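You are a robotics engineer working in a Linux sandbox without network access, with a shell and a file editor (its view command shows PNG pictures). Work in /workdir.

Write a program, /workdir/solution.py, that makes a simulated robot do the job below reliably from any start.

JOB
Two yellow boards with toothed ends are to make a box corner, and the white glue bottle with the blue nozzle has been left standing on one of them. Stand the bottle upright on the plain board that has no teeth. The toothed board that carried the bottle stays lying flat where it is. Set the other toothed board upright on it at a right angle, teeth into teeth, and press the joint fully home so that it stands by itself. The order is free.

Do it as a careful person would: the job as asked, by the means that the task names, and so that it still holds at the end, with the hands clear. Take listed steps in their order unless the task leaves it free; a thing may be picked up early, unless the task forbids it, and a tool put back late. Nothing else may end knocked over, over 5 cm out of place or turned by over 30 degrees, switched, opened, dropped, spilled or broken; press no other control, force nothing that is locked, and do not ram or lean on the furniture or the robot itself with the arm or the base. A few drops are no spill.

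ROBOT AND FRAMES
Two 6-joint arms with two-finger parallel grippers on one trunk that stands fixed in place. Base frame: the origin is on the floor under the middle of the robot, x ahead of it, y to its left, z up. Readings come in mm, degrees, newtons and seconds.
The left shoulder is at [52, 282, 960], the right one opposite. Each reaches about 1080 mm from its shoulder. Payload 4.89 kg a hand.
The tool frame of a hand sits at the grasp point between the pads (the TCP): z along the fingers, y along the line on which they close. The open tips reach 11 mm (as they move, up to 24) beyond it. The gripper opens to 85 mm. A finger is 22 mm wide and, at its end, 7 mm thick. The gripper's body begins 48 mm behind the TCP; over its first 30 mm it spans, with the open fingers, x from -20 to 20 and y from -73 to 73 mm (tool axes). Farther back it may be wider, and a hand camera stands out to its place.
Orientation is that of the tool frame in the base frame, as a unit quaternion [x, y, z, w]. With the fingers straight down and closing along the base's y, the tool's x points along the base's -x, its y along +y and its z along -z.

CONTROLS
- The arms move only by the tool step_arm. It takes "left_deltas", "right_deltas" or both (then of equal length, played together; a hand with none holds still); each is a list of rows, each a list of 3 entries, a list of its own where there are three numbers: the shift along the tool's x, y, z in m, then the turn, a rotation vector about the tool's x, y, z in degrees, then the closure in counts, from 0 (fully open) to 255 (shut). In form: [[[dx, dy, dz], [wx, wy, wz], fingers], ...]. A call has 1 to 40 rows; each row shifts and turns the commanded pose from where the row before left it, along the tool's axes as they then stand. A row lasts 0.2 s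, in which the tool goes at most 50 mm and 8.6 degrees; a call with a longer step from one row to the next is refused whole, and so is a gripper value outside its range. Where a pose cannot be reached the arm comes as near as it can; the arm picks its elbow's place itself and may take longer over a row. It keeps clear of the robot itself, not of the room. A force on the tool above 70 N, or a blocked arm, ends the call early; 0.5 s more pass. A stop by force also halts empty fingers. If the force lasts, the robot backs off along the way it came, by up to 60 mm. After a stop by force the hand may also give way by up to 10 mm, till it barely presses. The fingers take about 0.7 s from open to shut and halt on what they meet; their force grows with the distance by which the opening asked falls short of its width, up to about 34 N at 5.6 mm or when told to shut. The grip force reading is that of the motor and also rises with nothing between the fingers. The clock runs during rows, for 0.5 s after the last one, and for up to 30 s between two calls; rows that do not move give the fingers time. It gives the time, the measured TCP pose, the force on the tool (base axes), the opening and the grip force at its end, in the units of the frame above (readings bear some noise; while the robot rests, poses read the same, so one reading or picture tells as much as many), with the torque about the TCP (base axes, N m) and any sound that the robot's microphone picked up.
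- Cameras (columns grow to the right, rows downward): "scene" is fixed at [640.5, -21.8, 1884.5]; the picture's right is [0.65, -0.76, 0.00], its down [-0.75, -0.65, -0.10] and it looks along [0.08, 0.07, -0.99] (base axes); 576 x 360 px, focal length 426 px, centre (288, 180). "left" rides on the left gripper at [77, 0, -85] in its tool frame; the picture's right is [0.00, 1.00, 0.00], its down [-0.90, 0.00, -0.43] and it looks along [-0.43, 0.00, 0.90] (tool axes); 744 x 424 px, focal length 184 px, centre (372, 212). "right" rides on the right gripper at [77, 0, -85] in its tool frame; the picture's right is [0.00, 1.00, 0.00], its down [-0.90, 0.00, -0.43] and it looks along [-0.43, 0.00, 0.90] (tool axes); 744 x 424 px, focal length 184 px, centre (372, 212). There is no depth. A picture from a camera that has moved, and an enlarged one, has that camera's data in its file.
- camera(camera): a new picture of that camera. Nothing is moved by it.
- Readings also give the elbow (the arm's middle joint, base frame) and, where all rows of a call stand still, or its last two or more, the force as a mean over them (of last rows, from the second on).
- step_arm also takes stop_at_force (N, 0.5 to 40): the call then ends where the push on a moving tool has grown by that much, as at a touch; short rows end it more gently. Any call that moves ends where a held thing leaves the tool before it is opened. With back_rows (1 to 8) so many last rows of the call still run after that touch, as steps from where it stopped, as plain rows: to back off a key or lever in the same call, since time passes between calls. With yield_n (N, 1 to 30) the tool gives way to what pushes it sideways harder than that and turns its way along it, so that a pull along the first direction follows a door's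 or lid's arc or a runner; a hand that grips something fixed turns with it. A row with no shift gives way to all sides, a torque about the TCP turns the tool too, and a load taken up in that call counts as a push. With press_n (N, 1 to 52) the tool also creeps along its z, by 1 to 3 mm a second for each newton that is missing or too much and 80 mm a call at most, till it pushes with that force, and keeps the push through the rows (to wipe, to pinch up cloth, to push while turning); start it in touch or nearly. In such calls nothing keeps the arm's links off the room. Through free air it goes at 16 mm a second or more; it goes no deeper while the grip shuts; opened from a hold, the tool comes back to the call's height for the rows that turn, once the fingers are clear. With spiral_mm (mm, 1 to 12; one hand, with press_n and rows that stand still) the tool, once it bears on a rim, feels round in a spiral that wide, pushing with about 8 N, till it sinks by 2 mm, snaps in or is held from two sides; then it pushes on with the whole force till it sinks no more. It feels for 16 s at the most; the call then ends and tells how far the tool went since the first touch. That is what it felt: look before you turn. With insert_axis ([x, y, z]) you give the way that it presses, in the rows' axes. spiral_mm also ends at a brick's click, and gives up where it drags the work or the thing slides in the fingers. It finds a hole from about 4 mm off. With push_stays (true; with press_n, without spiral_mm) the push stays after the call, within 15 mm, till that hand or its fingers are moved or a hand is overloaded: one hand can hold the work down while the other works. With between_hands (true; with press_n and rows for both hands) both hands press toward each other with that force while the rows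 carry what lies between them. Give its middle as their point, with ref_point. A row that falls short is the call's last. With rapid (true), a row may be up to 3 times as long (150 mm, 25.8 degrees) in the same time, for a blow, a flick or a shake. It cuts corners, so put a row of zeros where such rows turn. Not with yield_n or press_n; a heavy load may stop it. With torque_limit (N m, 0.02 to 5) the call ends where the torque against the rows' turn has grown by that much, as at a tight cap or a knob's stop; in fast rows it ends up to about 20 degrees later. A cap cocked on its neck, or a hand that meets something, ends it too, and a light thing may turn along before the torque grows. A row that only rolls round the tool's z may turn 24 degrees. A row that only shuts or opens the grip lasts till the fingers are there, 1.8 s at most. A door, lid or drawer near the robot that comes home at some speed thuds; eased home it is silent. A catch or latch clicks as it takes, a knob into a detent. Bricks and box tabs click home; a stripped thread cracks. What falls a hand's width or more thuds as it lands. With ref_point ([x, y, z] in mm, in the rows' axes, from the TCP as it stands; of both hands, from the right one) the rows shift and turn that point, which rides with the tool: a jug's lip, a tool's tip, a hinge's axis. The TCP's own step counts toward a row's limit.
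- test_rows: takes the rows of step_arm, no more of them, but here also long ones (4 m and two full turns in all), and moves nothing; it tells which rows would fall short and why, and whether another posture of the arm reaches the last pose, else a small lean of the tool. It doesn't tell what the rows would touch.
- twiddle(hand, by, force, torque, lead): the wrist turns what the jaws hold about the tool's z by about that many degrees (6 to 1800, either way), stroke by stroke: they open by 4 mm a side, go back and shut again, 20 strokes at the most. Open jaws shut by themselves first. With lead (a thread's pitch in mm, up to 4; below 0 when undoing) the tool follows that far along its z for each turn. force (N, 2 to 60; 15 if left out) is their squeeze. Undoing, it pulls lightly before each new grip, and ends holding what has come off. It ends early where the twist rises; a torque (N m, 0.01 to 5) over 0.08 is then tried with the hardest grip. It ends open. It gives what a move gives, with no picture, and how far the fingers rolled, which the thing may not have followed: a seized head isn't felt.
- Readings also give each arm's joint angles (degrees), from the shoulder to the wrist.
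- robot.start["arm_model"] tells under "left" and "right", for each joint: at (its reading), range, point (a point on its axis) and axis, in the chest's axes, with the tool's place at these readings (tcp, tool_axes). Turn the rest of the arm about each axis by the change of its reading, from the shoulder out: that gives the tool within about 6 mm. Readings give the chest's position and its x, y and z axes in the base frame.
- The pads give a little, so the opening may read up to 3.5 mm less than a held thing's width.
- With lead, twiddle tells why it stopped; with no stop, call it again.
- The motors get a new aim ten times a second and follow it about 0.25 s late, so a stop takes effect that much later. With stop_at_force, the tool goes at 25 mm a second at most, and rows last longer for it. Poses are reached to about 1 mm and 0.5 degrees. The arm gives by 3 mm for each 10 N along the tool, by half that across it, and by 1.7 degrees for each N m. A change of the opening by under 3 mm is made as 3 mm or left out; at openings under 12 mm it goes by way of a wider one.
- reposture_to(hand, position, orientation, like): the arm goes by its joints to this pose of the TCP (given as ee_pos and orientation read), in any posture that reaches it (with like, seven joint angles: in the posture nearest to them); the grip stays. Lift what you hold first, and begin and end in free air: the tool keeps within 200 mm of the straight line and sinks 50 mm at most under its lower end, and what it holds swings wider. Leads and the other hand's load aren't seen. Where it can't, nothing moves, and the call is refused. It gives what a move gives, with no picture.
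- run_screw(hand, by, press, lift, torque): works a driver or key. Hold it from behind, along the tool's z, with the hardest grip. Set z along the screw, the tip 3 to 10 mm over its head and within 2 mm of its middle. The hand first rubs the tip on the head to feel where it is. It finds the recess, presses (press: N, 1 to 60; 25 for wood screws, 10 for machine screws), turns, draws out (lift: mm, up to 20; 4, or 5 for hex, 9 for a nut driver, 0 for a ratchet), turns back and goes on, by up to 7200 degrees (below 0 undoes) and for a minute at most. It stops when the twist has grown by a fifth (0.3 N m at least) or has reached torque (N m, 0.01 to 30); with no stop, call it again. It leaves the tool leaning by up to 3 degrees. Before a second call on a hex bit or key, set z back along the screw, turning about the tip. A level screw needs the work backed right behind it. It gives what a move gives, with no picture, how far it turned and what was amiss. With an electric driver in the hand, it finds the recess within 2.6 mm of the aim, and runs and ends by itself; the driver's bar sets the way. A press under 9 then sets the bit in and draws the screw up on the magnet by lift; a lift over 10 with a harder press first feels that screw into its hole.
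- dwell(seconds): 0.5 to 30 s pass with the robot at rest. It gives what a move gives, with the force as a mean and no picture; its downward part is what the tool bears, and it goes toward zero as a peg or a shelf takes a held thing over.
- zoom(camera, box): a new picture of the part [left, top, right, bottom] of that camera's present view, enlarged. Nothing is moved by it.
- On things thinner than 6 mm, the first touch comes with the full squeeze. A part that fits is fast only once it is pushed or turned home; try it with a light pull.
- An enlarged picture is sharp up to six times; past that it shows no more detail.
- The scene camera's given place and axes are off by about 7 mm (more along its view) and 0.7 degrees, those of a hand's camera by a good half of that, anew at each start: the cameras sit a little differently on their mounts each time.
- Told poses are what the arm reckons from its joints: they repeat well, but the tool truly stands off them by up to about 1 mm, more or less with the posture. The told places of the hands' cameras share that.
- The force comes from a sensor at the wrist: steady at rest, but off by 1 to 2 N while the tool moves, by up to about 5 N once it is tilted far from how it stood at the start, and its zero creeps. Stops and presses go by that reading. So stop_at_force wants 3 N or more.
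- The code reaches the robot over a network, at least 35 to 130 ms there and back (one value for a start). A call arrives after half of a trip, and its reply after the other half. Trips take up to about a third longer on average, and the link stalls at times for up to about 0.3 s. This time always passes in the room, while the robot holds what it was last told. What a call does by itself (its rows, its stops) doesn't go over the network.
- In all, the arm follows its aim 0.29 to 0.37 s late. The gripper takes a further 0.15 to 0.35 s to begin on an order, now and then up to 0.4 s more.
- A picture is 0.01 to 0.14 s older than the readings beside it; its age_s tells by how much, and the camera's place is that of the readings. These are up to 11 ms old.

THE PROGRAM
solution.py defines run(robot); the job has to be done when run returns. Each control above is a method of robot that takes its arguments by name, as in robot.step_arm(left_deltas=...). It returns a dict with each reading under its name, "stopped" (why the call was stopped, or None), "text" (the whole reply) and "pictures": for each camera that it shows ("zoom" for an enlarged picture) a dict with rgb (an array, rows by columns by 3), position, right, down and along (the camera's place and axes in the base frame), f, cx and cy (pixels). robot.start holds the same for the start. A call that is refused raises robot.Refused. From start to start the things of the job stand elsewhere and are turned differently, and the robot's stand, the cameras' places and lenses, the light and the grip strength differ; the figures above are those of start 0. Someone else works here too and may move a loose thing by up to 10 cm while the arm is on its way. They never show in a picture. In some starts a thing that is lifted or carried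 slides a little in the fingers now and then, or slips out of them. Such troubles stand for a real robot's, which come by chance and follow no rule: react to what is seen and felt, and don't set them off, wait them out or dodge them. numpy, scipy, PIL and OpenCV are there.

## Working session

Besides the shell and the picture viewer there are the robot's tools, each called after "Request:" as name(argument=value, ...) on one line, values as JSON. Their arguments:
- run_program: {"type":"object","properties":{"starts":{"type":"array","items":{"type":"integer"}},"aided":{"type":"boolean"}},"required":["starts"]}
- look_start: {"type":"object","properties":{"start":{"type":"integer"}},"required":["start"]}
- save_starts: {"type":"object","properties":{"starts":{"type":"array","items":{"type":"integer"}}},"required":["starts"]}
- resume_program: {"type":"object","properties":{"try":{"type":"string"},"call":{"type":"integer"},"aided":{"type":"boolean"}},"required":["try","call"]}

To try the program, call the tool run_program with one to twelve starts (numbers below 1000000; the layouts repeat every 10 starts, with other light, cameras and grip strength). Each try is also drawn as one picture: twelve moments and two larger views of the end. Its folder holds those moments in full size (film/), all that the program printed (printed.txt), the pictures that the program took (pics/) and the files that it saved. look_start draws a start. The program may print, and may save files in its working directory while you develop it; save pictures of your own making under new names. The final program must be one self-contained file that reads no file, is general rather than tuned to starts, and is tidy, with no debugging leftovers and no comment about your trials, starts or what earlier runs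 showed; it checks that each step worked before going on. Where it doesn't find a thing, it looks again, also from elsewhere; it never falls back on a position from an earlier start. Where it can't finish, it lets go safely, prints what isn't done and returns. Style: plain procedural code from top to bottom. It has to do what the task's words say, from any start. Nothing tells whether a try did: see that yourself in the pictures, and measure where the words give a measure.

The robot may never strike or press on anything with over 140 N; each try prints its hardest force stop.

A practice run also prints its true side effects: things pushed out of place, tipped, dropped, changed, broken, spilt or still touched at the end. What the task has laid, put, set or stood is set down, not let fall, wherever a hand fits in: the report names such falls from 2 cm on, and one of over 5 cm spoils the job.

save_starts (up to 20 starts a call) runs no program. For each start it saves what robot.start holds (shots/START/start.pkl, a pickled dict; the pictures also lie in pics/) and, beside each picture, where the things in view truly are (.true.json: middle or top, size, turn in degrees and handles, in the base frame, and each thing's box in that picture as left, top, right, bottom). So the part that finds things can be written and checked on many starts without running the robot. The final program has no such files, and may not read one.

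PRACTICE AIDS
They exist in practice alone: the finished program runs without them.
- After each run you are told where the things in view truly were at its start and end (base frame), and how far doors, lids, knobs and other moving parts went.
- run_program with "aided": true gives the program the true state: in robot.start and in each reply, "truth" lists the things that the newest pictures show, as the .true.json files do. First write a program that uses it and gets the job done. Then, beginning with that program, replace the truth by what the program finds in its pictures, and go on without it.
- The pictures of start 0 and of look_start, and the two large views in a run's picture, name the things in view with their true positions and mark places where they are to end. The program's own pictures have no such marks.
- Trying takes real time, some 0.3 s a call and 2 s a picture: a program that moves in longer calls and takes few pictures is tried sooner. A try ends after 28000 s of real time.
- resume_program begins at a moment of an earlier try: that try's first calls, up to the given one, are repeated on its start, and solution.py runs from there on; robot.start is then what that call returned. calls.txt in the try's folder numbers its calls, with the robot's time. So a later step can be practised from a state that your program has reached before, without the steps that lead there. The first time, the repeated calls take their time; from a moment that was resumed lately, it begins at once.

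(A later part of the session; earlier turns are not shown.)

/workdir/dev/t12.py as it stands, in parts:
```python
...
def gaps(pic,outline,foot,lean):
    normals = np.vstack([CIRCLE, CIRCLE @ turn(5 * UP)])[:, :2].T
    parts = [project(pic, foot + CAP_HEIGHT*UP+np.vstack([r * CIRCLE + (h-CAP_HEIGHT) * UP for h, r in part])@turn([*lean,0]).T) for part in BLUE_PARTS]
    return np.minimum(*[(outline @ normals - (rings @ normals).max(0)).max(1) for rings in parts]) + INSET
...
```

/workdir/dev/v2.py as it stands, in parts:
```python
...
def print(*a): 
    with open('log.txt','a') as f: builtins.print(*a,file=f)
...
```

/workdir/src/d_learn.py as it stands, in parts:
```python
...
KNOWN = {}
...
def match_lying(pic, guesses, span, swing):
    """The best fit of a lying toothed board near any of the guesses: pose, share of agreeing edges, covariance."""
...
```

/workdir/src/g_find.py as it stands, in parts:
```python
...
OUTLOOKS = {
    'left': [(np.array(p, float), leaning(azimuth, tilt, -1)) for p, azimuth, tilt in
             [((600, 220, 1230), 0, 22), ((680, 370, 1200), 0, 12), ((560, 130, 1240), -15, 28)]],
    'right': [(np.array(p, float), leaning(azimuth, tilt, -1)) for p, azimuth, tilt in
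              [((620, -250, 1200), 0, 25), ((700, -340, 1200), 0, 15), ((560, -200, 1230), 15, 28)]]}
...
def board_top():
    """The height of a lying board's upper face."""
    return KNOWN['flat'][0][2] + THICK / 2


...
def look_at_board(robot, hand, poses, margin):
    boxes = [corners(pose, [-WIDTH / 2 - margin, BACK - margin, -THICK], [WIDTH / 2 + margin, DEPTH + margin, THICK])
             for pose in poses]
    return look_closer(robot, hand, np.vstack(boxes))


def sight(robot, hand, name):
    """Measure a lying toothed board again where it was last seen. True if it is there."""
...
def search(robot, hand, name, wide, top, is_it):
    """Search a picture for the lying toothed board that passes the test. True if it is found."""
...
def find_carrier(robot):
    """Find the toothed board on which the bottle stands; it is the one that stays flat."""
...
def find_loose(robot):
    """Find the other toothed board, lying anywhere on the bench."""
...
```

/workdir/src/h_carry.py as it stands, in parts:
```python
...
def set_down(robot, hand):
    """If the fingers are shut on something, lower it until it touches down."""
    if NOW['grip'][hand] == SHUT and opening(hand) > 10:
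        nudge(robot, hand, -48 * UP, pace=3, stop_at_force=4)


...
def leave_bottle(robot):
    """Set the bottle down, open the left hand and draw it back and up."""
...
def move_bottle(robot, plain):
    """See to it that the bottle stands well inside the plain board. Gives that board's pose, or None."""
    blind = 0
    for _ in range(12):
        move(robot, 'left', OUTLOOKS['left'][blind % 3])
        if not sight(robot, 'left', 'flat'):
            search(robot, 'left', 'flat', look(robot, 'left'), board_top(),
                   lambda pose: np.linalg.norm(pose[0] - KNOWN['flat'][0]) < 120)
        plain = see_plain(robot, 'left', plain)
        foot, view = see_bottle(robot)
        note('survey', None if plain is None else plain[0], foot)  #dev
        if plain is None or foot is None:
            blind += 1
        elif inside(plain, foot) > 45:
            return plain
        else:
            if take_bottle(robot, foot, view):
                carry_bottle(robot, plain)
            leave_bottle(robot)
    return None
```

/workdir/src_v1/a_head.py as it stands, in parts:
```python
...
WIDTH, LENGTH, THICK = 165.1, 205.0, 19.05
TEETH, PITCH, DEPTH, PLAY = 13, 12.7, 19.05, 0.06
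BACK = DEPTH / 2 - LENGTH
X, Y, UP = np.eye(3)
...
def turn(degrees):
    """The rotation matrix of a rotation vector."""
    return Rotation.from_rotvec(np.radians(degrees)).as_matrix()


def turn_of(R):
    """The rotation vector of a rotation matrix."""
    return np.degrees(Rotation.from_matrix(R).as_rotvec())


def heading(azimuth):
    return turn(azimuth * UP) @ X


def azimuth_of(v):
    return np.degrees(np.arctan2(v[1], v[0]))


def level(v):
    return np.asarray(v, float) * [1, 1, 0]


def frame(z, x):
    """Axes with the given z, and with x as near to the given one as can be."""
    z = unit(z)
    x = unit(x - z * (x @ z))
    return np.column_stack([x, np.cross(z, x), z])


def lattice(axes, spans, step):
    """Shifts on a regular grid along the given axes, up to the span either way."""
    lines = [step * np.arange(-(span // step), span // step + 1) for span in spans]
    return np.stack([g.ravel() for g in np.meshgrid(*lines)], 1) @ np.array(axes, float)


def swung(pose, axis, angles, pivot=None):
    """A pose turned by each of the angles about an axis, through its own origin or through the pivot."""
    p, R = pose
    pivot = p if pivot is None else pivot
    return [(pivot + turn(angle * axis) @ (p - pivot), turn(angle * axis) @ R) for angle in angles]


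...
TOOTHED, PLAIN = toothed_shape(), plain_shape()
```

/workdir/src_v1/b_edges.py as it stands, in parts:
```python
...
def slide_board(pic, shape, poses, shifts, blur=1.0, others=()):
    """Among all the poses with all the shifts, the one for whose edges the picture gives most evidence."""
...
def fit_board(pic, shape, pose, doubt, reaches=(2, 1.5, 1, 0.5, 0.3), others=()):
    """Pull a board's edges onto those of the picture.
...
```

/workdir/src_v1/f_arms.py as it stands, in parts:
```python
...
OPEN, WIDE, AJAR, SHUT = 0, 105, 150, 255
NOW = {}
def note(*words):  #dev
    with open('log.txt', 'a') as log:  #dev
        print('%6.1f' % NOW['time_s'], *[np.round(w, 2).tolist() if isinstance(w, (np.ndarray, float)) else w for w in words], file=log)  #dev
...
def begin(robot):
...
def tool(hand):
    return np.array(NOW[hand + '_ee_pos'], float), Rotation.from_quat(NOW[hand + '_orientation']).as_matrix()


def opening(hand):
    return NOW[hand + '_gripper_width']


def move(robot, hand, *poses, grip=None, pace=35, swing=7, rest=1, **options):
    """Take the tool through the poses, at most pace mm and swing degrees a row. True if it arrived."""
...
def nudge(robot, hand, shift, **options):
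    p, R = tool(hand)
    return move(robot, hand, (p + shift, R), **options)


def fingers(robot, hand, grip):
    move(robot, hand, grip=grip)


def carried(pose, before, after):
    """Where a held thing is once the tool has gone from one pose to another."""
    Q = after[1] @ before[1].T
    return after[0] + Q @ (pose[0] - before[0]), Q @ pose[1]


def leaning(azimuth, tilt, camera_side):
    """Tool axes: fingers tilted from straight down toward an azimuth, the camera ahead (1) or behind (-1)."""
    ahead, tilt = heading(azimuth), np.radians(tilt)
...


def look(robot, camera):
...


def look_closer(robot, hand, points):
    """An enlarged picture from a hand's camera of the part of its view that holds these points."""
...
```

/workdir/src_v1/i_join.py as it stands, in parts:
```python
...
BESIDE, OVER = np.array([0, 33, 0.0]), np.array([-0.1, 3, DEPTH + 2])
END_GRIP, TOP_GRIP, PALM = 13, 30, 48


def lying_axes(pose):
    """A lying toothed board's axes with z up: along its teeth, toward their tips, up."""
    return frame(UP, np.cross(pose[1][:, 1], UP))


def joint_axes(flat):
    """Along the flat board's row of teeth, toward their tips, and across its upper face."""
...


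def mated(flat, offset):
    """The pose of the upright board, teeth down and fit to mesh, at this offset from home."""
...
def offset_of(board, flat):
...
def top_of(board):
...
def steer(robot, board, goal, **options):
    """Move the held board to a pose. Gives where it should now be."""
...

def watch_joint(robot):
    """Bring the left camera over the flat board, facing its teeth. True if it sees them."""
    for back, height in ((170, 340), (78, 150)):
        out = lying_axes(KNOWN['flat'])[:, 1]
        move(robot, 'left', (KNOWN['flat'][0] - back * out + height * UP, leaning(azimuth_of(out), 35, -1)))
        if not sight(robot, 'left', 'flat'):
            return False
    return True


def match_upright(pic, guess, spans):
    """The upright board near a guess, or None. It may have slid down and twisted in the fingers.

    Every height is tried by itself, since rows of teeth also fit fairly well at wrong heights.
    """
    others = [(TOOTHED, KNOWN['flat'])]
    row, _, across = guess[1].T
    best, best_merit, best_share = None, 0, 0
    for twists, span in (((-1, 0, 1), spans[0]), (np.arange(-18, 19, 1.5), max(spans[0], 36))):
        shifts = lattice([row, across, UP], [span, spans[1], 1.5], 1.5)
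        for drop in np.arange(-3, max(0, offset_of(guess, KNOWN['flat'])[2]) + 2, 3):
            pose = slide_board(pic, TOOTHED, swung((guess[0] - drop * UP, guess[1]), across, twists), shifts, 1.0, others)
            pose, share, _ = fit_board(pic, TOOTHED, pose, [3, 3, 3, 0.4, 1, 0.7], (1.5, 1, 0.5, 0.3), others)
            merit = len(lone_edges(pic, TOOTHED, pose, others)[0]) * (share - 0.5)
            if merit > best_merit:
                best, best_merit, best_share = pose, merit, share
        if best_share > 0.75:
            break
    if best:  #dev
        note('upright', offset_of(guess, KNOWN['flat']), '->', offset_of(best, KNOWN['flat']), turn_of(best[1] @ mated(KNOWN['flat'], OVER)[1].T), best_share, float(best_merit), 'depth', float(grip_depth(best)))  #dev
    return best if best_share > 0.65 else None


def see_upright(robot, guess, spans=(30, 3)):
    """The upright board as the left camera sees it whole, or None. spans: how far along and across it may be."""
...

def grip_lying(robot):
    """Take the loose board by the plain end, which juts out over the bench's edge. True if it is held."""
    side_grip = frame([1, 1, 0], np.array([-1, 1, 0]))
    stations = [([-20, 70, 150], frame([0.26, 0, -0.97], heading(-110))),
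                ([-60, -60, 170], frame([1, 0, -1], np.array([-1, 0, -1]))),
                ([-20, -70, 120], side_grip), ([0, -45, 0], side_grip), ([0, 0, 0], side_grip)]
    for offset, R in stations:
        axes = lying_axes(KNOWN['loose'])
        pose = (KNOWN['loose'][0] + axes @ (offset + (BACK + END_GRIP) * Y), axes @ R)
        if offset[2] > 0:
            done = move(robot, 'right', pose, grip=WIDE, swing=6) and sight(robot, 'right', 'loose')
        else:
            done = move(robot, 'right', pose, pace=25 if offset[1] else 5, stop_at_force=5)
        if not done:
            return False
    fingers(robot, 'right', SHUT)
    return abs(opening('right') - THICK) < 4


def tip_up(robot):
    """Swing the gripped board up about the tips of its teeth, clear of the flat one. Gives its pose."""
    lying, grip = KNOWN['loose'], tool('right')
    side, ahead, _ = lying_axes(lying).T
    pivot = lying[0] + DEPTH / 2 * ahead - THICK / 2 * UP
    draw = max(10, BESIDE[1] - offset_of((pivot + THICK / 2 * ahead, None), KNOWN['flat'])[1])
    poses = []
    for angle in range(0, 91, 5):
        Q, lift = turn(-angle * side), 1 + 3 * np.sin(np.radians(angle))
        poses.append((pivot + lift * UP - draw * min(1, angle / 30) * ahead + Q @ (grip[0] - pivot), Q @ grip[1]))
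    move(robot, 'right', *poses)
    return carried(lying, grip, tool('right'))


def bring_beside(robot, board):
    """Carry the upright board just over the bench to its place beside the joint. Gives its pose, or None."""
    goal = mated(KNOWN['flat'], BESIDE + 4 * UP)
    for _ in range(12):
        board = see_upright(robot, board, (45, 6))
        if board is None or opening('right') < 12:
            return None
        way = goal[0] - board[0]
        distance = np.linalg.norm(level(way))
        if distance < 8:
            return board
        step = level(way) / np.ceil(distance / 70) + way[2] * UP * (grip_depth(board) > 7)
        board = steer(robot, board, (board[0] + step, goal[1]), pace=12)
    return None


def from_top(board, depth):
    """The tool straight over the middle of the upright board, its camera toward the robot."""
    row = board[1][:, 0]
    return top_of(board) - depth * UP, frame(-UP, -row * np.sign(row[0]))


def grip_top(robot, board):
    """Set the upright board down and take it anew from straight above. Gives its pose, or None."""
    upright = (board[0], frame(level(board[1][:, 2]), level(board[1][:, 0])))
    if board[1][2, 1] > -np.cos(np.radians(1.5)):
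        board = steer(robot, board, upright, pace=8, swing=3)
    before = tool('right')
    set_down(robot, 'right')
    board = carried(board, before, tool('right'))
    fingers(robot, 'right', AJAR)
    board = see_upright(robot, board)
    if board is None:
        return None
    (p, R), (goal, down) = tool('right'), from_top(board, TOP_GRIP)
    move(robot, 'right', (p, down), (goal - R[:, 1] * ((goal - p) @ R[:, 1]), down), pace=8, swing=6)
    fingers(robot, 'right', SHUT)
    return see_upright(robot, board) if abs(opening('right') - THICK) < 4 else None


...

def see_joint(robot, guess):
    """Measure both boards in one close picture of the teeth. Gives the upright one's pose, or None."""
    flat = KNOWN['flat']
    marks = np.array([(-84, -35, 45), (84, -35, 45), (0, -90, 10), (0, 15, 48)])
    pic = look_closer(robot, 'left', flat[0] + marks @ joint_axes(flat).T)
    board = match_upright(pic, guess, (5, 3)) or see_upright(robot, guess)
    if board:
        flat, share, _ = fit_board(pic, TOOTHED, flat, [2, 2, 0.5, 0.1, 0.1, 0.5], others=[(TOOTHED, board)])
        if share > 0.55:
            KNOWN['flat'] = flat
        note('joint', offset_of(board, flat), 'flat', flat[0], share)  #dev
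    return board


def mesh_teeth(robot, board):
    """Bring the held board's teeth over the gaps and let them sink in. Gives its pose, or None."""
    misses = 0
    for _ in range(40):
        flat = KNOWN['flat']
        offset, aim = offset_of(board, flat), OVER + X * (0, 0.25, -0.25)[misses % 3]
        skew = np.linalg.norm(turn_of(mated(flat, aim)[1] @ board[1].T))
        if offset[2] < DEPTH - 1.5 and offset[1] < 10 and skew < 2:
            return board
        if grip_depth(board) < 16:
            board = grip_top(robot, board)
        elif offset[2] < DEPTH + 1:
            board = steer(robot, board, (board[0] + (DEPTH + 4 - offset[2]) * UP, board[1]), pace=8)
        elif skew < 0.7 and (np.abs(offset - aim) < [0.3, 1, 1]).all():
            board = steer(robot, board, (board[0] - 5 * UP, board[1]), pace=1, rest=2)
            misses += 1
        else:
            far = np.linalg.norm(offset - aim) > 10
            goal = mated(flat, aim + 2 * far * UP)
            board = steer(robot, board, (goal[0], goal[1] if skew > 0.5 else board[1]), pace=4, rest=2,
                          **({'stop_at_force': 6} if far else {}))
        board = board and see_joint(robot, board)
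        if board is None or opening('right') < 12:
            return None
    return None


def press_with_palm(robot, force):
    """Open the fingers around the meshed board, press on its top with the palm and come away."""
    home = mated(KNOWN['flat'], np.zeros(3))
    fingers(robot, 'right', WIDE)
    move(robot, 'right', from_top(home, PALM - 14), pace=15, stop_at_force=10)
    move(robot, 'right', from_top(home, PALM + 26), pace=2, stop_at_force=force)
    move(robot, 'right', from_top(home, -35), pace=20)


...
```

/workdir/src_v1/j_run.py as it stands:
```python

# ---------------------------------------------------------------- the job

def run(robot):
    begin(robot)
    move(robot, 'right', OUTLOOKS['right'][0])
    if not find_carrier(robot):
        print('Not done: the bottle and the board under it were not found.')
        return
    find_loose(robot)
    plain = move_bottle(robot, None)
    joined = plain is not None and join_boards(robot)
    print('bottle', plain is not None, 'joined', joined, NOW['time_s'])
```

```bash
cd /workdir && for s in 25 27 29 31 33 35; do echo == $s; grep -E "joint|heard|move right" runs/016_start$s/log.txt | tail -17 | cut -c1-210; done
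```

```text
== 25
 110.0 move right [696.6, -156.2, 1065.9] off [-0.47, -0.51, -0.09] [-0.0, -0.0, -0.0] F [0.3, 0.9, -3.9] w 18.9 
 110.0 joint [0.41, 3.47, 20.83] flat [696.71, -152.92, 879.6] 0.9
 111.9 move right [697.0, -155.2, 1066.0] off [-0.11, 0.53, -0.12] [-0.0, -0.0, -0.0] F [0.2, 0.7, -3.4] w 18.9 
 111.9 joint [0.1, 2.88, 21.2] flat [696.73, -152.89, 879.51] 0.92
 114.5 move right [697.3, -155.4, 1061.5] off [0.3, -0.2, 0.5] [-0.0, -0.0, -0.0] F [0.1, 1.0, -3.1] w 18.9 
 114.5 joint [-0.25, 2.73, 16.06] flat [696.71, -153.11, 879.51] 0.88
 116.9 move right [697.0, -155.5, 1054.3] off [-0.3, -0.1, -0.14] [-0.0, -0.0, -0.0] F [-0.6, 1.1, -2.8] w 18.9 
 116.9 joint [0.16, 2.73, 8.78] flat [696.86, -153.06, 879.59] 0.97
 118.5 move right [696.9, -152.5, 1054.2] off [-0.1, 0.07, -0.1] [-0.11, 0.0, -0.0] F [0.0, 0.3, -2.7] w 18.9 
 118.5 joint [0.2, 0.43, 8.64] flat [696.82, -152.98, 879.5] 1.0
 123.0 heard: snap
 123.0 move right [697.1, -152.9, 1042.4] off [0.2, -0.4, 12.2] [0.11, -0.34, 0.11] F [-2.3, -0.2, 19.5] w 18.9 
 125.3 move right [697.1, -152.9, 1042.2] off [0.0, 0.0, -0.2] [0.0, 0.11, 0.0] F [0.4, 1.0, 0.3] w 50.8 
 126.5 move right [696.8, -152.6, 1029.3] off [-0.05, 0.48, -11.67] [-0.11, 0.46, 0.28] F [-0.1, 0.6, 0.6] w 50.8 
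 129.7 move right [697.6, -152.5, 1026.3] off [0.75, 0.58, 25.33] [0.11, -0.23, 0.28] F [0.1, 0.9, 3.4] w 50.8 stopped in row 13 (right hand): the force on the tool changed by as much as was asked; the commande
 131.6 move right [696.2, -153.2, 1109.0] off [-0.65, -0.12, -0.97] [0.23, 0.23, -0.29] F [0.1, 1.6, 0.1] w 50.8 
 131.6 joint [0.08, 0.45, -0.02] flat [696.75, -152.58, 879.56] 0.99
== 27
 127.0 move right [698.2, -104.8, 1065.8] off [0.7, -0.07, 0.25] [0.0, -0.0, -0.0] F [-0.1, -0.2, -4.1] w 18.9 
 127.0 joint [-0.83, 3.11, 21.11] flat [697.14, -102.8, 879.43] 0.91
 128.9 move right [697.3, -104.6, 1065.6] off [-0.17, 0.09, -0.14] [-0.0, 0.0, 0.0] F [0.2, -0.3, -3.6] w 18.9 
 128.9 joint [0.05, 2.81, 20.69] flat [697.16, -102.81, 879.45] 0.92
 131.8 move right [697.6, -105.3, 1061.0] off [0.3, -0.7, 0.4] [-0.0, 0.0, -0.0] F [0.3, -0.3, -4.0] w 18.9 
 131.8 joint [-0.02, 4.08, 16.05] flat [697.17, -102.36, 879.45] 0.91
 134.3 move right [697.1, -105.1, 1053.7] off [-0.49, 0.2, -0.25] [0.0, 0.0, -0.0] F [-0.3, -0.6, -3.6] w 18.9 
 134.3 joint [0.1, 3.4, 8.5] flat [696.89, -102.96, 879.43] 0.99
 136.3 move right [697.1, -101.1, 1053.9] off [0.0, 0.4, 0.2] [-0.34, 0.0, 0.11] F [-0.2, -1.4, -3.6] w 18.9 
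 136.3 joint [0.03, 0.28, 8.79] flat [696.9, -102.85, 879.41] 1.0
 140.8 heard: snap
 140.8 move right [697.3, -101.6, 1041.5] off [0.2, -0.5, 11.6] [0.34, -0.34, -0.11] F [-2.3, -2.5, 20.2] w 18.9 
 143.3 move right [697.3, -101.6, 1041.5] off [0.0, 0.0, 0.0] [0.0, 0.0, 0.0] F [-0.4, -0.2, -0.3] w 49.6 
 144.4 move right [697.4, -102.8, 1029.5] off [0.28, -0.0, -11.39] [0.0, 0.23, 0.35] F [0.0, -0.1, -0.3] w 49.6 
 147.6 move right [697.5, -102.6, 1027.0] off [0.38, 0.2, 26.11] [0.11, -0.11, 0.35] F [-0.4, 0.3, 3.0] w 49.6 stopped in row 13 (right hand): the force on the tool changed by as much as was asked; the commande
 149.6 move right [696.9, -102.0, 1109.4] off [-0.22, 0.8, -0.49] [-0.46, 0.0, -0.22] F [-0.4, -0.1, -0.3] w 49.6 
 149.6 joint [0.02, -0.54, 0.17] flat [696.75, -102.85, 879.45] 1.0
== 29
 111.0 move right [697.9, -106.4, 1065.6] off [-0.35, -0.74, -0.45] [0.0, -0.0, -0.0] F [0.0, -0.5, -4.0] w 18.8 
 111.0 joint [-0.04, 3.71, 22.64] flat [697.04, -100.3, 877.94] 0.85
 113.0 move right [697.9, -105.6, 1064.3] off [-0.06, 0.09, 0.29] [-0.0, -0.0, -0.0] F [0.1, -0.5, -4.3] w 18.8 
 113.0 joint [-0.02, 2.77, 20.93] flat [697.05, -100.77, 878.0] 0.87
 115.8 move right [698.4, -105.6, 1059.6] off [0.5, 0.0, 0.3] [-0.0, -0.0, 0.0] F [-0.5, 0.2, -3.8] w 18.8 
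 115.8 joint [-0.35, 2.64, 16.14] flat [697.1, -100.95, 878.05] 0.84
 118.3 move right [698.3, -105.6, 1052.2] off [-0.1, -0.01, -0.26] [0.0, -0.0, -0.0] F [-0.3, 0.1, -3.9] w 18.8 
 118.3 joint [-0.26, 2.7, 8.43] flat [697.11, -100.97, 877.97] 0.97
 120.1 move right [697.8, -102.8, 1051.8] off [-0.5, -0.1, -0.4] [-0.23, 0.0, -0.0] F [0.6, -1.2, -3.4] w 18.8 
 120.1 joint [0.13, 0.59, 8.2] flat [697.07, -100.8, 878.02] 0.97
 123.8 heard: snap
 123.8 move right [697.9, -102.7, 1045.5] off [0.1, 0.1, 17.7] [0.11, -0.23, -0.0] F [-1.0, -0.2, -3.0] w 18.8 stopped in row 13 (right hand): the force on the tool changed by as much as was asked; the commande
 125.4 move right [698.0, -102.6, 1045.5] off [0.1, 0.1, 0.0] [-0.23, 0.46, 0.0] F [0.2, -0.1, 0.2] w 50.5 
 126.7 move right [696.9, -101.2, 1039.5] off [-0.23, -0.09, 0.01] [0.0, 0.11, -0.28] F [0.0, -0.5, 0.4] w 50.5 
 130.8 move right [697.8, -101.0, 1027.6] off [0.67, 0.11, 28.11] [0.11, -0.69, -0.28] F [-1.1, -0.2, 3.2] w 50.5 stopped in row 18 (right hand): the force on the tool changed by as much as was asked; the comma
 132.8 move right [697.1, -101.3, 1107.9] off [-0.03, -0.19, -0.59] [0.0, 0.23, 0.3] F [-0.1, 0.4, 0.0] w 50.5 
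 132.8 joint [-0.02, 0.7, 1.49] flat [696.88, -100.39, 878.03] 0.92
== 31
 112.7 move right [697.1, -155.3, 1064.6] off [-0.31, 0.28, -0.37] [-0.0, -0.0, 0.0] F [0.3, 0.0, -2.9] w 18.7 
 112.7 joint [0.26, 2.68, 20.8] flat [697.67, -153.02, 879.15] 0.94
 114.5 move right [697.1, -155.4, 1065.4] off [-0.36, 0.22, 0.55] [-0.0, -0.0, 0.0] F [0.2, 0.0, -3.3] w 18.7 
 114.5 joint [0.16, 2.63, 21.72] flat [697.67, -152.99, 879.13] 0.96
 117.1 move right [697.7, -155.7, 1060.4] off [0.6, -0.3, -0.0] [-0.0, 0.0, 0.0] F [0.2, 0.4, -3.3] w 18.7 
 117.1 joint [-0.35, 3.66, 16.17] flat [697.63, -152.6, 879.14] 0.88
 119.5 move right [697.9, -155.6, 1053.5] off [0.2, 0.1, 0.27] [0.0, -0.0, 0.0] F [-0.1, 0.3, -3.1] w 18.7 
 119.5 joint [-0.34, 3.06, 8.95] flat [697.92, -153.18, 879.16] 0.97
 121.3 move right [697.9, -153.2, 1053.1] off [0.0, -0.86, -0.4] [-0.0, -0.0, -0.0] F [0.0, 0.4, -3.2] w 18.7 
 121.3 joint [-0.28, 0.43, 8.76] flat [698.03, -153.08, 879.15] 0.98
 125.8 heard: snap
 125.8 move right [697.9, -152.7, 1041.9] off [0.0, 0.5, 12.8] [0.0, -0.46, -0.0] F [-1.9, -0.8, 20.8] w 18.7 
 127.9 move right [697.9, -152.7, 1041.9] off [0.0, 0.0, 0.0] [0.0, 0.0, 0.0] F [0.2, 0.2, 0.5] w 50.8 
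 129.0 move right [697.9, -152.6, 1028.4] off [-0.23, 0.59, -12.23] [-0.34, 0.34, 0.14] F [-0.1, 0.3, 0.7] w 50.4 
 132.0 move right [698.2, -152.2, 1026.9] off [0.07, 0.99, 26.27] [0.11, 0.0, 0.14] F [1.0, 0.4, 3.2] w 50.4 stopped in row 12 (right hand): the force on the tool changed by as much as was asked; the commanded 
 133.9 move right [697.7, -154.0, 1108.6] off [-0.43, -0.81, -1.03] [-0.0, 0.34, -0.43] F [-0.4, 0.4, 0.3] w 50.8 
 133.9 joint [-0.05, 0.45, 0.21] flat [698.21, -152.76, 879.1] 1.0
== 33
 103.8 move right [697.3, -105.4, 1068.6] off [0.03, -0.87, 0.28] [-0.0, 0.11, 0.0] F [-0.1, -1.2, -4.1] w 18.8 
 103.8 joint [-0.25, 3.69, 23.0] flat [698.4, -103.14, 879.73] 0.85
 105.7 move right [697.4, -104.0, 1066.0] off [0.25, 0.7, -0.65] [0.0, -0.11, -0.0] F [0.6, -0.1, -3.9] w 18.8 
 105.7 joint [-0.32, 2.16, 20.55] flat [698.47, -103.1, 879.77] 0.89
 108.6 move right [697.4, -104.4, 1061.6] off [0.0, -0.4, 0.6] [-0.0, 0.0, -0.0] F [-0.9, 0.1, -3.7] w 18.8 
 108.6 joint [-0.15, 2.6, 15.8] flat [698.52, -103.22, 879.77] 0.87
 111.0 move right [697.4, -104.6, 1054.3] off [-0.01, -0.21, -0.5] [-0.0, 0.11, 0.0] F [-0.3, -0.3, -3.7] w 18.8 
 111.0 joint [-0.17, 2.64, 8.29] flat [698.52, -103.23, 879.77] 0.96
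 112.7 move right [697.1, -101.7, 1054.3] off [-0.3, 0.06, -0.0] [-0.23, -0.12, -0.0] F [-0.3, -1.1, -3.9] w 18.8 
 112.7 joint [0.02, 0.58, 8.09] flat [698.58, -103.08, 879.77] 0.99
 116.9 heard: snap
 116.9 move right [697.2, -102.3, 1046.3] off [0.1, -0.6, 16.0] [0.46, 0.12, 0.34] F [-1.1, 0.2, -2.1] w 18.8 stopped in row 16 (right hand): the force on the tool changed by as much as was asked; the commanded
 118.4 move right [697.2, -102.3, 1046.3] off [0.0, 0.0, 0.0] [0.0, 0.0, 0.0] F [0.6, 0.6, 0.0] w 50.4 
 119.5 move right [698.0, -102.7, 1041.1] off [-0.33, 0.61, -0.14] [-0.34, 0.23, -0.06] F [0.5, 0.3, 0.3] w 50.4 
 123.7 move right [699.3, -102.6, 1026.8] off [0.97, 0.71, 25.56] [0.11, 0.0, -0.06] F [2.6, -0.1, 3.7] w 50.4 stopped in row 18 (right hand): the force on the tool changed by as much as was asked; the commande
 125.6 move right [696.8, -103.3, 1109.6] off [-1.53, 0.01, -0.64] [0.11, -0.11, -0.06] F [0.0, -0.3, -0.5] w 50.4 
 125.6 joint [-0.15, 0.69, 0.05] flat [698.59, -102.08, 879.78] 1.0
== 35
 112.4 move right [697.0, -155.3, 1068.5] off [0.92, 0.19, 0.34] [0.0, 0.0, 0.0] F [-0.2, -0.4, -3.5] w 18.9 
 112.4 joint [-0.86, 2.85, 23.24] flat [696.6, -153.89, 879.71] 0.95
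 114.4 move right [695.9, -155.5, 1066.4] off [-0.34, -0.05, 0.09] [-0.0, 0.0, 0.0] F [0.0, -0.1, -3.0] w 18.9 
 114.4 joint [0.09, 3.01, 21.12] flat [696.62, -153.96, 879.72] 0.97
 117.1 move right [696.2, -155.3, 1061.3] off [0.3, 0.2, -0.1] [0.0, -0.0, -0.0] F [-0.4, 0.5, -3.1] w 18.9 
 117.1 joint [-0.23, 2.94, 16.0] flat [696.63, -153.96, 879.69] 0.91
 119.6 move right [695.6, -155.7, 1054.3] off [-0.6, -0.4, 0.0] [-0.0, -0.0, -0.0] F [0.2, -0.1, -3.2] w 18.9 
 119.6 joint [0.19, 3.07, 8.62] flat [696.61, -153.99, 879.71] 0.99
 121.6 move right [696.3, -152.4, 1053.8] off [0.7, 0.03, -0.5] [-0.23, -0.0, -0.0] F [0.5, -0.9, -3.6] w 18.9 
 121.6 joint [-0.28, 0.3, 8.15] flat [696.69, -153.87, 879.71] 0.99
 126.2 heard: snap
 126.2 move right [696.2, -152.9, 1042.3] off [-0.1, -0.5, 12.5] [0.0, -0.57, -0.0] F [-2.1, -3.4, 20.2] w 18.9 
 128.6 move right [696.1, -152.9, 1042.3] off [-0.1, 0.0, 0.0] [-0.0, 0.11, 0.0] F [-0.2, 0.2, 0.0] w 50.5 
 129.7 move right [696.2, -152.7, 1028.8] off [-0.54, 1.15, -12.39] [-0.23, 0.57, -0.44] F [0.2, 0.9, 0.6] w 50.5 
 132.9 move right [697.9, -152.7, 1026.6] off [1.16, 1.15, 25.41] [-0.0, -0.11, -0.33] F [0.9, 0.0, 3.3] w 50.5 stopped in row 13 (right hand): the force on the tool changed by as much as was asked; the command
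 134.8 move right [696.0, -154.3, 1109.8] off [-0.74, -0.45, -0.39] [-0.0, -0.23, 0.25] F [0.3, 0.0, -0.7] w 50.5 
 134.8 joint [-0.09, 0.25, 0.17] flat [696.95, -153.7, 879.72] 1.0
```

```bash
cd /workdir && python3 - <<'E'
s=open('src/i_join.py').read()

def swap(s,start,end,new):
    a=s.index(start); b=s.index(end,a) if end else len(s)
    return s[:a]+new+s[b:]

s=swap(s,"def watch_joint","def match_upright",'''def watching(back, height):
    """A pose of the left hand over the flat board, facing its teeth."""
    out = lying_axes(KNOWN['flat'])[:, 1]
    return KNOWN['flat'][0] - back * out + height * UP, leaning(azimuth_of(out), 35, -1)


def watch_joint(robot):
    """Bring the left camera close to the flat board's teeth. True if it sees them."""
    move(robot, 'left', watching(*HIGH_WATCH))
    last = KNOWN['flat'][0]
    if not (sight(robot, 'left', 'flat') or search(robot, 'left', 'flat', look(robot, 'left'), board_top(),
                                                   lambda pose: np.linalg.norm(pose[0] - last) < 125)):
        return False
    move(robot, 'left', watching(*LOW_WATCH))
    return sight(robot, 'left', 'flat')


''')
s=s.replace("END_GRIP, TOP_GRIP, PALM = 13, 30, 48\n","END_GRIP, TOP_GRIP, PALM = 13, 30, 48\nHIGH_WATCH, LOW_WATCH = (170, 340), (78, 150)\n")
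s=s.replace("""    return best if best_share > 0.65 else None
""","""    if best_share < 0.65:
        return None
    KNOWN['upright'] = best
    return best
""")
s=swap(s,"def grip_lying","def bring_beside",'''def grip_lying(robot):
    """Take the loose board by the plain end, which juts out over the bench's edge. True if it is held."""
    side_grip = frame([1, 1, 0], np.array([-1, 1, 0]))
    stations = [([-20, 70, 150], frame([0.26, 0, -0.97], heading(-110))),
                ([-60, -60, 170], frame([1, 0, -1], np.array([-1, 0, -1]))),
                ([-20, -70, 120], side_grip), ([0, -45, 0], side_grip), ([0, 0, 0], side_grip)]
    for offset, R in stations:
        axes = lying_axes(KNOWN['loose'])
        pose = (KNOWN['loose'][0] + axes @ (offset + (BACK + END_GRIP) * Y), axes @ R)
        if offset[2] > 0:
            move(robot, 'right', pose, grip=WIDE, swing=6)
            done = sight(robot, 'right', 'loose')
        else:
            done = move(robot, 'right', pose, pace=25 if offset[1] else 5, stop_at_force=5)
        if not done:
            return False
    note('leftview', KNOWN['loose'][0], *match_lying(look_at_board(robot, 'left', [KNOWN['loose']], 12), [KNOWN['loose']], 16, 1.5)[0][:1])  #dev
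    return shut_on_board(robot)


def shut_on_board(robot):
    fingers(robot, 'right', SHUT)
    return abs(opening('right') - THICK) < 4


def tip_up(robot):
    """Swing the gripped board up about the tips of its teeth, clear of the flat one. Gives its pose, or None."""
    lying, grip = KNOWN['loose'], tool('right')
    side, ahead, _ = lying_axes(lying).T
    pivot = lying[0] + DEPTH / 2 * ahead - THICK / 2 * UP
    draw = max(10, BESIDE[1] - offset_of((pivot + THICK / 2 * ahead, None), KNOWN['flat'])[1])
    poses = []
    for angle in range(0, 91, 5):
        Q, lift = turn(-angle * side), 1 + 3 * np.sin(np.radians(angle))
        poses.append((pivot + lift * UP - draw * min(1, angle / 30) * ahead + Q @ (grip[0] - pivot), Q @ grip[1]))
    KNOWN['upright'] = carried(lying, grip, poses[-1])
    move(robot, 'right', *poses)
    board = carried(lying, grip, tool('right'))
    angle = np.linalg.norm(turn_of(board[1] @ lying[1].T))
    if angle < 86 and opening('right') > 12:
        move(robot, 'right', *poses[int(angle // 5)::-1])
    return board if angle >= 86 else None


''')
s=swap(s,"def from_top","def grip_top",'''def from_top(board, depth, tilt=0):
    """The tool over the middle of the upright board, tilted in its plane, the camera toward the robot."""
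    row = board[1][:, 0]
    return top_of(board) - depth * UP, leaning(azimuth_of(row * np.sign(row[0])), tilt, -1)


''')
s=s.replace("""    fingers(robot, 'right', SHUT)
    return see_upright(robot, board) if abs(opening('right') - THICK) < 4 else None
""",'''    return see_upright(robot, board) if shut_on_board(robot) else None


def take_lying(robot):
    """Find the lying loose board and stand it beside the joint, held from above. Gives its pose, or None."""
    if not (find_loose(robot) and watch_joint(robot) and grip_lying(robot)):
        return None
    board = tip_up(robot)
    board = board and bring_beside(robot, board)
    return board and grip_top(robot, board)


def find_standing(robot):
    """The loose board, if it stands near where it was last upright, or None."""
    if 'upright' not in KNOWN:
        return None
    place = level(offset_of(KNOWN.pop('upright'), KNOWN['flat'])) + OVER[2] * UP
    return see_upright(robot, mated(KNOWN['flat'], place), (60, 21))


def take_standing(robot, board):
    """Take the standing board again, and bring it to the joint if it isn't there. Gives its pose, or None."""
    near = np.linalg.norm(level(offset_of(board, KNOWN['flat']))) < 50
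    goal, R = from_top(board, TOP_GRIP) if near else from_top(board, END_GRIP + 3, 45)
    move(robot, 'right', (goal + 110 * UP, R), grip=OPEN)
    if not (move(robot, 'right', (goal, R), pace=5, stop_at_force=3) and shut_on_board(robot)):
        return None
    if near:
        return see_joint(robot, board)
    board = bring_beside(robot, steer(robot, board, (board[0] + 4 * UP, board[1])))
    return board and grip_top(robot, board)
''')
s=swap(s,"def see_joint","def mesh_teeth",'''def see_joint(robot, guess):
    """Measure both boards in one close picture of the teeth. Gives the upright one's pose, or None."""
    flat = KNOWN['flat']
    marks = np.array([(-84, -35, 45), (84, -35, 45), (0, -90, 10), (0, 15, 48)])
    pic = look_closer(robot, 'left', flat[0] + marks @ joint_axes(flat).T)
    board = match_upright(pic, guess, (5, 3)) or see_upright(robot, guess)
    if board is None:
        return None
    others = [(TOOTHED, board)]
    for span in (0, 20):
        flat = slide_board(pic, TOOTHED, swung(KNOWN['flat'], UP, np.arange(-span, span + 1, 4) / 4),
                           lattice([X, Y], [span, span], 1), 1.0, others)
        flat, share, _ = fit_board(pic, TOOTHED, flat, [2, 2, 0.5, 0.1, 0.1, 0.5], others=others)
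        note('joint', offset_of(board, flat), 'flat', flat[0], share)  #dev
        if share > 0.65:
            KNOWN['flat'] = flat
            return board
    return None


''')
s=swap(s,"def press_with_palm",None,'''def seat(robot, board):
    """Sink the meshed board halfway, then slide it in to the roots of the other's teeth. Gives its pose, or None."""
    for _ in range(5):
        _, outward, height = offset_of(board, KNOWN['flat'])
        if height < 11 and outward < 1:
            return board
        shift = (9 - height) * UP if height >= 11 else (-0.2 - outward) * joint_axes(KNOWN['flat'])[:, 1]
        board = see_joint(robot, steer(robot, board, (board[0] + shift, board[1]), pace=1.5, stop_at_force=12))
        if board is None:
            return None
    return board


def press_with_palm(robot, force):
    """Open the fingers around the meshed board, press on its top with the palm and come away."""
    home = mated(KNOWN['flat'], np.zeros(3))
    fingers(robot, 'right', WIDE)
    move(robot, 'right', from_top(home, PALM - 14), pace=15, stop_at_force=10)
    move(robot, 'right', from_top(home, PALM + 26), pace=2, stop_at_force=force)
    move(robot, 'right', from_top(home, -35), pace=20)


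def joint_is_home(robot):
    """Whether the joint has snapped in, and the board stands square and at the bottom of the gaps."""
    board = see_joint(robot, mated(KNOWN['flat'], 9 * UP))
    return (board is not None and NOW['snapped'] and (np.abs(offset_of(board, KNOWN['flat'])) < [1, 2, 2.5]).all()
            and abs(board[1][2, 1]) > np.cos(np.radians(2)))


def press_home(robot):
    """Press the seated board in with the fingers, then home with the palm. True if it then stands there."""
    nudge(robot, 'right', -24 * UP, pace=1.5, stop_at_force=28)
    for force in (36, 40, 40):
        press_with_palm(robot, force)
        if joint_is_home(robot):
            return True
    return False


def leave_board(robot):
    """Set down what the right hand holds, open it and draw it back and up."""
    set_down(robot, 'right')
    fingers(robot, 'right', WIDE)
    p, R = tool('right')
    if p[2] < board_top() + 250:
        back = p - 60 * R[:, 2]
        move(robot, 'right', (back, R), (level(back) + (board_top() + 290) * UP, R), pace=25)
    move(robot, 'right', OUTLOOKS['right'][0])


def join_boards(robot):
    """Stand the loose board up and press it into the flat one. True if the joint is made."""
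    for _ in range(5):
        standing = find_standing(robot)
        board = take_standing(robot, standing) if standing else take_lying(robot)
        board = board and mesh_teeth(robot, board)
        board = board and seat(robot, board)
        joined = board is not None and press_home(robot)
        leave_board(robot)
        if joined:
            return True
    return False
''')
open('src/i_join.py','w').write(s)

s=open('src/h_carry.py').read()
s=s.replace("""        if not sight(robot, 'left', 'flat'):
            search(robot, 'left', 'flat', look(robot, 'left'), board_top(),
                   lambda pose: np.linalg.norm(pose[0] - KNOWN['flat'][0]) < 120)
""","")
open('src/h_carry.py','w').write(s)

open('src/j_run.py','w').write('''

# ---------------------------------------------------------------- the job

def run(robot):
    begin(robot)
    move(robot, 'right', OUTLOOKS['right'][0])
    if not find_carrier(robot):
        print('Not done: the bottle and the board under it were not found, so nothing was moved.')
        return
    plain, joined = None, False
    try:
        find_loose(robot)
        sight(robot, 'left', 'flat')
        plain = move_bottle(robot, None)
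        if plain is not None:
            joined = join_boards(robot)
            move(robot, 'left', watching(*HIGH_WATCH))
            plain = move_bottle(robot, plain)
    except robot.Refused as refusal:
        print('Stopped, because a call was refused:', refusal)
        leave_bottle(robot)
        leave_board(robot)
    if plain is None:
        print('Not done: the bottle is not seen standing on the plain board.')
    if not joined:
        print('Not done: the toothed boards are not joined.')
    note('END', plain is not None, joined)  #dev
''')
E
cat > dev/scan.py <<'E'
import sys,glob,re,numpy as np
for d in sorted(sum([glob.glob('/workdir/runs/'+a+'_*') for a in sys.argv[1:]],[]),key=lambda d:(d.split('/')[-1][:3],int(d.split('start')[1]))):
    try: L=open(d+'/log.txt').read().splitlines()
    except OSError: print(d,'no log'); continue
    num=lambda l:[float(x) for x in re.findall(r'-?\d+\.?\d*',l)]
    sights=[float(l.split()[4]) for l in L if ' sight ' in l]
    bott=[num(l) for l in L if ' bottle [' in l]
    up=[l for l in L if ' upright ' in l]
    slides=[]
    for l in up[:-1]:
        v=num(l); dz=v[6]-v[3]; dx=v[4]-v[1]
        if abs(dz)>2.5 or abs(dx)>4 or abs(v[8])>1.5: slides.append('%.0fs z%.0f:%+.0f x%+.0f r%+.0f'%(v[0],v[3],dz,dx,v[8]))
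    bs=['%.0fs %+.0f'%(b[0],b[3]-a[3]) for a,b in zip(bott,bott[1:]) if b[3]-a[3]<-3.5]
    J=[l for l in L if ' joint ' in l]
    print(d.split('/')[-1],L[-1].split('END')[-1][:14] if 'END' in L[-1] else 'NOEND',L[-1].split()[0],'surv',sum(' survey ' in l for l in L),'srch',sum(' search ' in l for l in L),'sight %.2f'%min(sights,default=0),
      'plain',min([float(l.split()[-1]) for l in L if ' plain ' in l],default=0),'bmis %.2f'%max([b[4] for b in bott if len(b)>4],default=0),bs,
      'up %.2f'%min([num(l)[10] for l in up],default=0),'nj',len(J),'fl %.2f'%min([float(l.split()[-1]) for l in J],default=0),num(J[-1])[1:4] if J else '',slides,[l.split(':')[1].strip() for l in L if 'heard' in l],
      'stops',[l.split()[0] for l in L if 'stopped' in l and 'as was asked' not in l and 'as much' not in l])
E
python3 dev/build.py
```

```text
1205 lines
```

Request:
run_program(starts=[26,32,37,38,39,40,41,42])

```text
start 26: the program ran to its end; ended at 140 s after 111 calls; force stops 0; side effects: none; picture: runs/017_start26/film.png
truly, at the start (base frame, mm): glue bottle middle [760.0, 80.0, 976.0], turned -90.0 degrees; uncut blank middle [863.0, 329.0, 879.0], turned 109.0 degrees; yellow pine side board middle [747.0, 40.0, 879.0], turned -90.0 degrees
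truly, at the end (base frame, mm): glue bottle middle [866.0, 329.0, 976.0], turned -64.0 degrees; uncut blank middle [863.0, 329.0, 879.0], turned 109.0 degrees; yellow pine side board middle [747.0, 40.0, 879.0], turned -90.0 degrees; yellow pine end board middle [747.0, -53.0, 973.0], turned -90.0 degrees

start 32: the program ran to its end; ended at 159 s after 131 calls; force stops 0; side effects: none; picture: runs/017_start32/film.png
truly, at the start (base frame, mm): glue bottle middle [760.0, 30.0, 976.0], turned -90.0 degrees; uncut blank middle [809.0, 482.0, 879.0], turned -72.0 degrees; yellow pine side board middle [747.0, -10.0, 879.0], turned -90.0 degrees
truly, at the end (base frame, mm): glue bottle middle [810.0, 479.0, 976.0], turned -59.0 degrees; uncut blank middle [809.0, 482.0, 879.0], turned -72.0 degrees; yellow pine side board middle [747.0, -10.0, 879.0], turned -90.0 degrees; yellow pine end board middle [747.0, -103.0, 973.0], turned -90.0 degrees

start 37: the program ran to its end; ended at 157 s after 129 calls; force stops 0; side effects: none; picture: runs/017_start37/film.png
truly, at the start (base frame, mm): glue bottle middle [710.0, 30.0, 976.0], turned -90.0 degrees; uncut blank middle [854.0, 377.0, 879.0], turned 51.0 degrees; yellow pine side board middle [697.0, -10.0, 879.0], turned -90.0 degrees
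truly, at the end (base frame, mm): glue bottle middle [852.0, 380.0, 976.0], turned -66.0 degrees; uncut blank middle [854.0, 377.0, 879.0], turned 51.0 degrees; yellow pine side board middle [697.0, -10.0, 879.0], turned -90.0 degrees; yellow pine end board middle [697.0, -103.0, 973.0], turned -90.0 degrees

start 38: the program ran to its end; ended at 164 s after 125 calls; force stops 0; side effects: none; picture: runs/017_start38/film.png
truly, at the start (base frame, mm): glue bottle middle [760.0, 80.0, 976.0], turned -90.0 degrees; uncut blank middle [822.0, 318.0, 879.0], turned 52.0 degrees; yellow pine side board middle [747.0, 40.0, 879.0], turned -90.0 degrees
truly, at the end (base frame, mm): glue bottle middle [820.0, 318.0, 976.0], turned -69.0 degrees; uncut blank middle [822.0, 318.0, 879.0], turned 52.0 degrees; yellow pine side board middle [748.0, 40.0, 879.0], turned -90.0 degrees; yellow pine end board middle [748.0, -53.0, 973.0], turned -90.0 degrees

start 39: the program ran to its end; ended at 154 s after 122 calls; force stops 0; side effects: none; picture: runs/017_start39/film.png
truly, at the start (base frame, mm): glue bottle middle [710.0, 30.0, 976.0], turned -90.0 degrees; uncut blank middle [761.0, 308.0, 879.0], turned -148.0 degrees; yellow pine side board middle [697.0, -10.0, 879.0], turned -90.0 degrees; yellow pine end board middle [865.0, -233.0, 879.0], turned 90.0 degrees
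truly, at the end (base frame, mm): glue bottle middle [755.0, 310.0, 976.0], turned -71.0 degrees; uncut blank middle [761.0, 308.0, 879.0], turned -148.0 degrees; yellow pine side board middle [698.0, -10.0, 879.0], turned -90.0 degrees; yellow pine end board middle [698.0, -103.0, 973.0], turned -90.0 degrees

start 40: the program ran to its end; ended at 147 s after 120 calls; force stops 0; side effects: none; picture: runs/017_start40/film.png
truly, at the start (base frame, mm): glue bottle middle [710.0, 30.0, 976.0], turned -90.0 degrees; uncut blank middle [760.0, 303.0, 879.0], turned 12.0 degrees; yellow pine side board middle [697.0, -10.0, 879.0], turned -90.0 degrees; yellow pine end board middle [865.0, -233.0, 879.0], turned 90.0 degrees
truly, at the end (base frame, mm): glue bottle middle [761.0, 300.0, 976.0], turned -70.0 degrees; uncut blank middle [760.0, 303.0, 879.0], turned 12.0 degrees; yellow pine side board middle [698.0, -8.0, 879.0], turned -89.0 degrees; yellow pine end board middle [698.0, -102.0, 973.0], turned -89.0 degrees

start 41: the program ran to its end; ended at 136 s after 110 calls; force stops 0; side effects: none; picture: runs/017_start41/film.png
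truly, at the start (base frame, mm): glue bottle middle [710.0, -20.0, 976.0], turned -90.0 degrees; uncut blank middle [798.0, 259.0, 879.0], turned 178.0 degrees; yellow pine side board middle [697.0, -60.0, 879.0], turned -90.0 degrees; yellow pine end board middle [865.0, -283.0, 879.0], turned 90.0 degrees
truly, at the end (base frame, mm): glue bottle middle [794.0, 255.0, 976.0], turned -75.0 degrees; uncut blank middle [798.0, 259.0, 879.0], turned 178.0 degrees; yellow pine side board middle [697.0, -60.0, 879.0], turned -90.0 degrees; yellow pine end board middle [697.0, -153.0, 973.0], turned -90.0 degrees

start 42: the program ran to its end; ended at 157 s after 132 calls; force stops 0; side effects: none; picture: runs/017_start42/film.png
truly, at the start (base frame, mm): glue bottle middle [760.0, 30.0, 976.0], turned -90.0 degrees; uncut blank middle [809.0, 482.0, 879.0], turned -72.0 degrees; yellow pine side board middle [747.0, -10.0, 879.0], turned -90.0 degrees
truly, at the end (base frame, mm): glue bottle middle [814.0, 479.0, 976.0], turned -58.0 degrees; uncut blank middle [809.0, 482.0, 879.0], turned -72.0 degrees; yellow pine side board middle [748.0, -10.0, 879.0], turned -90.0 degrees; yellow pine end board middle [748.0, -103.0, 973.0], turned -90.0 degrees
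```

```bash
cd /workdir && rm -rf src_v2 && cp -r src src_v2 && python3 dev/scan.py 017; grep -h -B1 leftview runs/017_*/log.txt | grep -v "^--" | cut -c1-150; cat runs/017_*/printed.txt
```

```text
017_start26  True True 139.5 surv 3 srch 2 sight 0.73 plain 0.2 bmis 0.29 [] up 0.78 nj 7 fl 0.84 [-0.06, 0.21, 0.25] ['87s z1:-0 x-6 r-0'] ['snap'] stops []
017_start32  True True 158.6 surv 3 srch 2 sight 0.79 plain 0.8 bmis 0.27 ['28s -12'] up 0.76 nj 9 fl 0.85 [-0.03, 0.36, 0.14] ['98s z4:-5 x-2 r-0', '114s z24:-24 x-0 r+0'] ['snap'] stops []
017_start37  True True 156.7 surv 3 srch 2 sight 0.79 plain 0.39 bmis 0.27 [] up 0.81 nj 12 fl 0.81 [-0.04, 0.52, -0.04] ['94s z2:-3 x-0 r-1'] ['snap'] stops []
017_start38  True True 163.3 surv 3 srch 2 sight 0.79 plain 0.85 bmis 0.23 [] up 0.84 nj 13 fl 0.86 [-0.09, 0.33, 0.23] ['107s z25:-24 x+0 r-0'] ['snap'] stops []
017_start39  True True 153.4 surv 3 srch 2 sight 0.79 plain 0.87 bmis 0.16 [] up 0.90 nj 13 fl 0.85 [-0.1, 0.38, 0.18] [] ['snap'] stops []
017_start40  True True 146.3 surv 3 srch 2 sight 0.81 plain 0.85 bmis 0.28 [] up 0.87 nj 13 fl 0.84 [-0.23, -1.05, 0.1] [] ['snap'] stops []
017_start41  True True 136.1 surv 3 srch 2 sight 0.79 plain 0.88 bmis 0.29 [] up 0.83 nj 7 fl 0.85 [-0.05, 0.44, 0.15] [] ['snap'] stops []
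017_start42  True True 156.3 surv 3 srch 2 sight 0.78 plain 0.8 bmis 0.18 [] up 0.89 nj 13 fl 0.88 [-0.06, 0.51, 0.01] [] ['snap'] stops []
  80.5    shares [0.87]
  80.5 leftview [913.78, -89.66, 878.38] [917.57, -88.99, 880.68]
  90.9    shares [0.93]
  90.9 leftview [914.25, -139.03, 878.31] [915.41, -140.96, 878.64]
  87.3    shares [0.89]
  87.3 leftview [865.97, -140.82, 878.39] [864.12, -139.93, 878.35]
  83.1    shares [0.91]
  83.1 leftview [915.76, -88.7, 878.33] [915.97, -91.1, 879.55]
  81.8    shares [0.95]
  81.8 leftview [865.61, -138.75, 878.5] [865.17, -140.57, 879.01]
  77.3    shares [0.9]
  77.3 leftview [864.27, -139.55, 878.71] [866.07, -141.64, 880.61]
  78.5    shares [0.92]
  78.5 leftview [865.39, -188.25, 878.68] [864.79, -191.27, 878.75]
  86.4    shares [0.96]
  86.4 leftview [916.12, -141.62, 878.6] [914.92, -140.35, 879.22]
```

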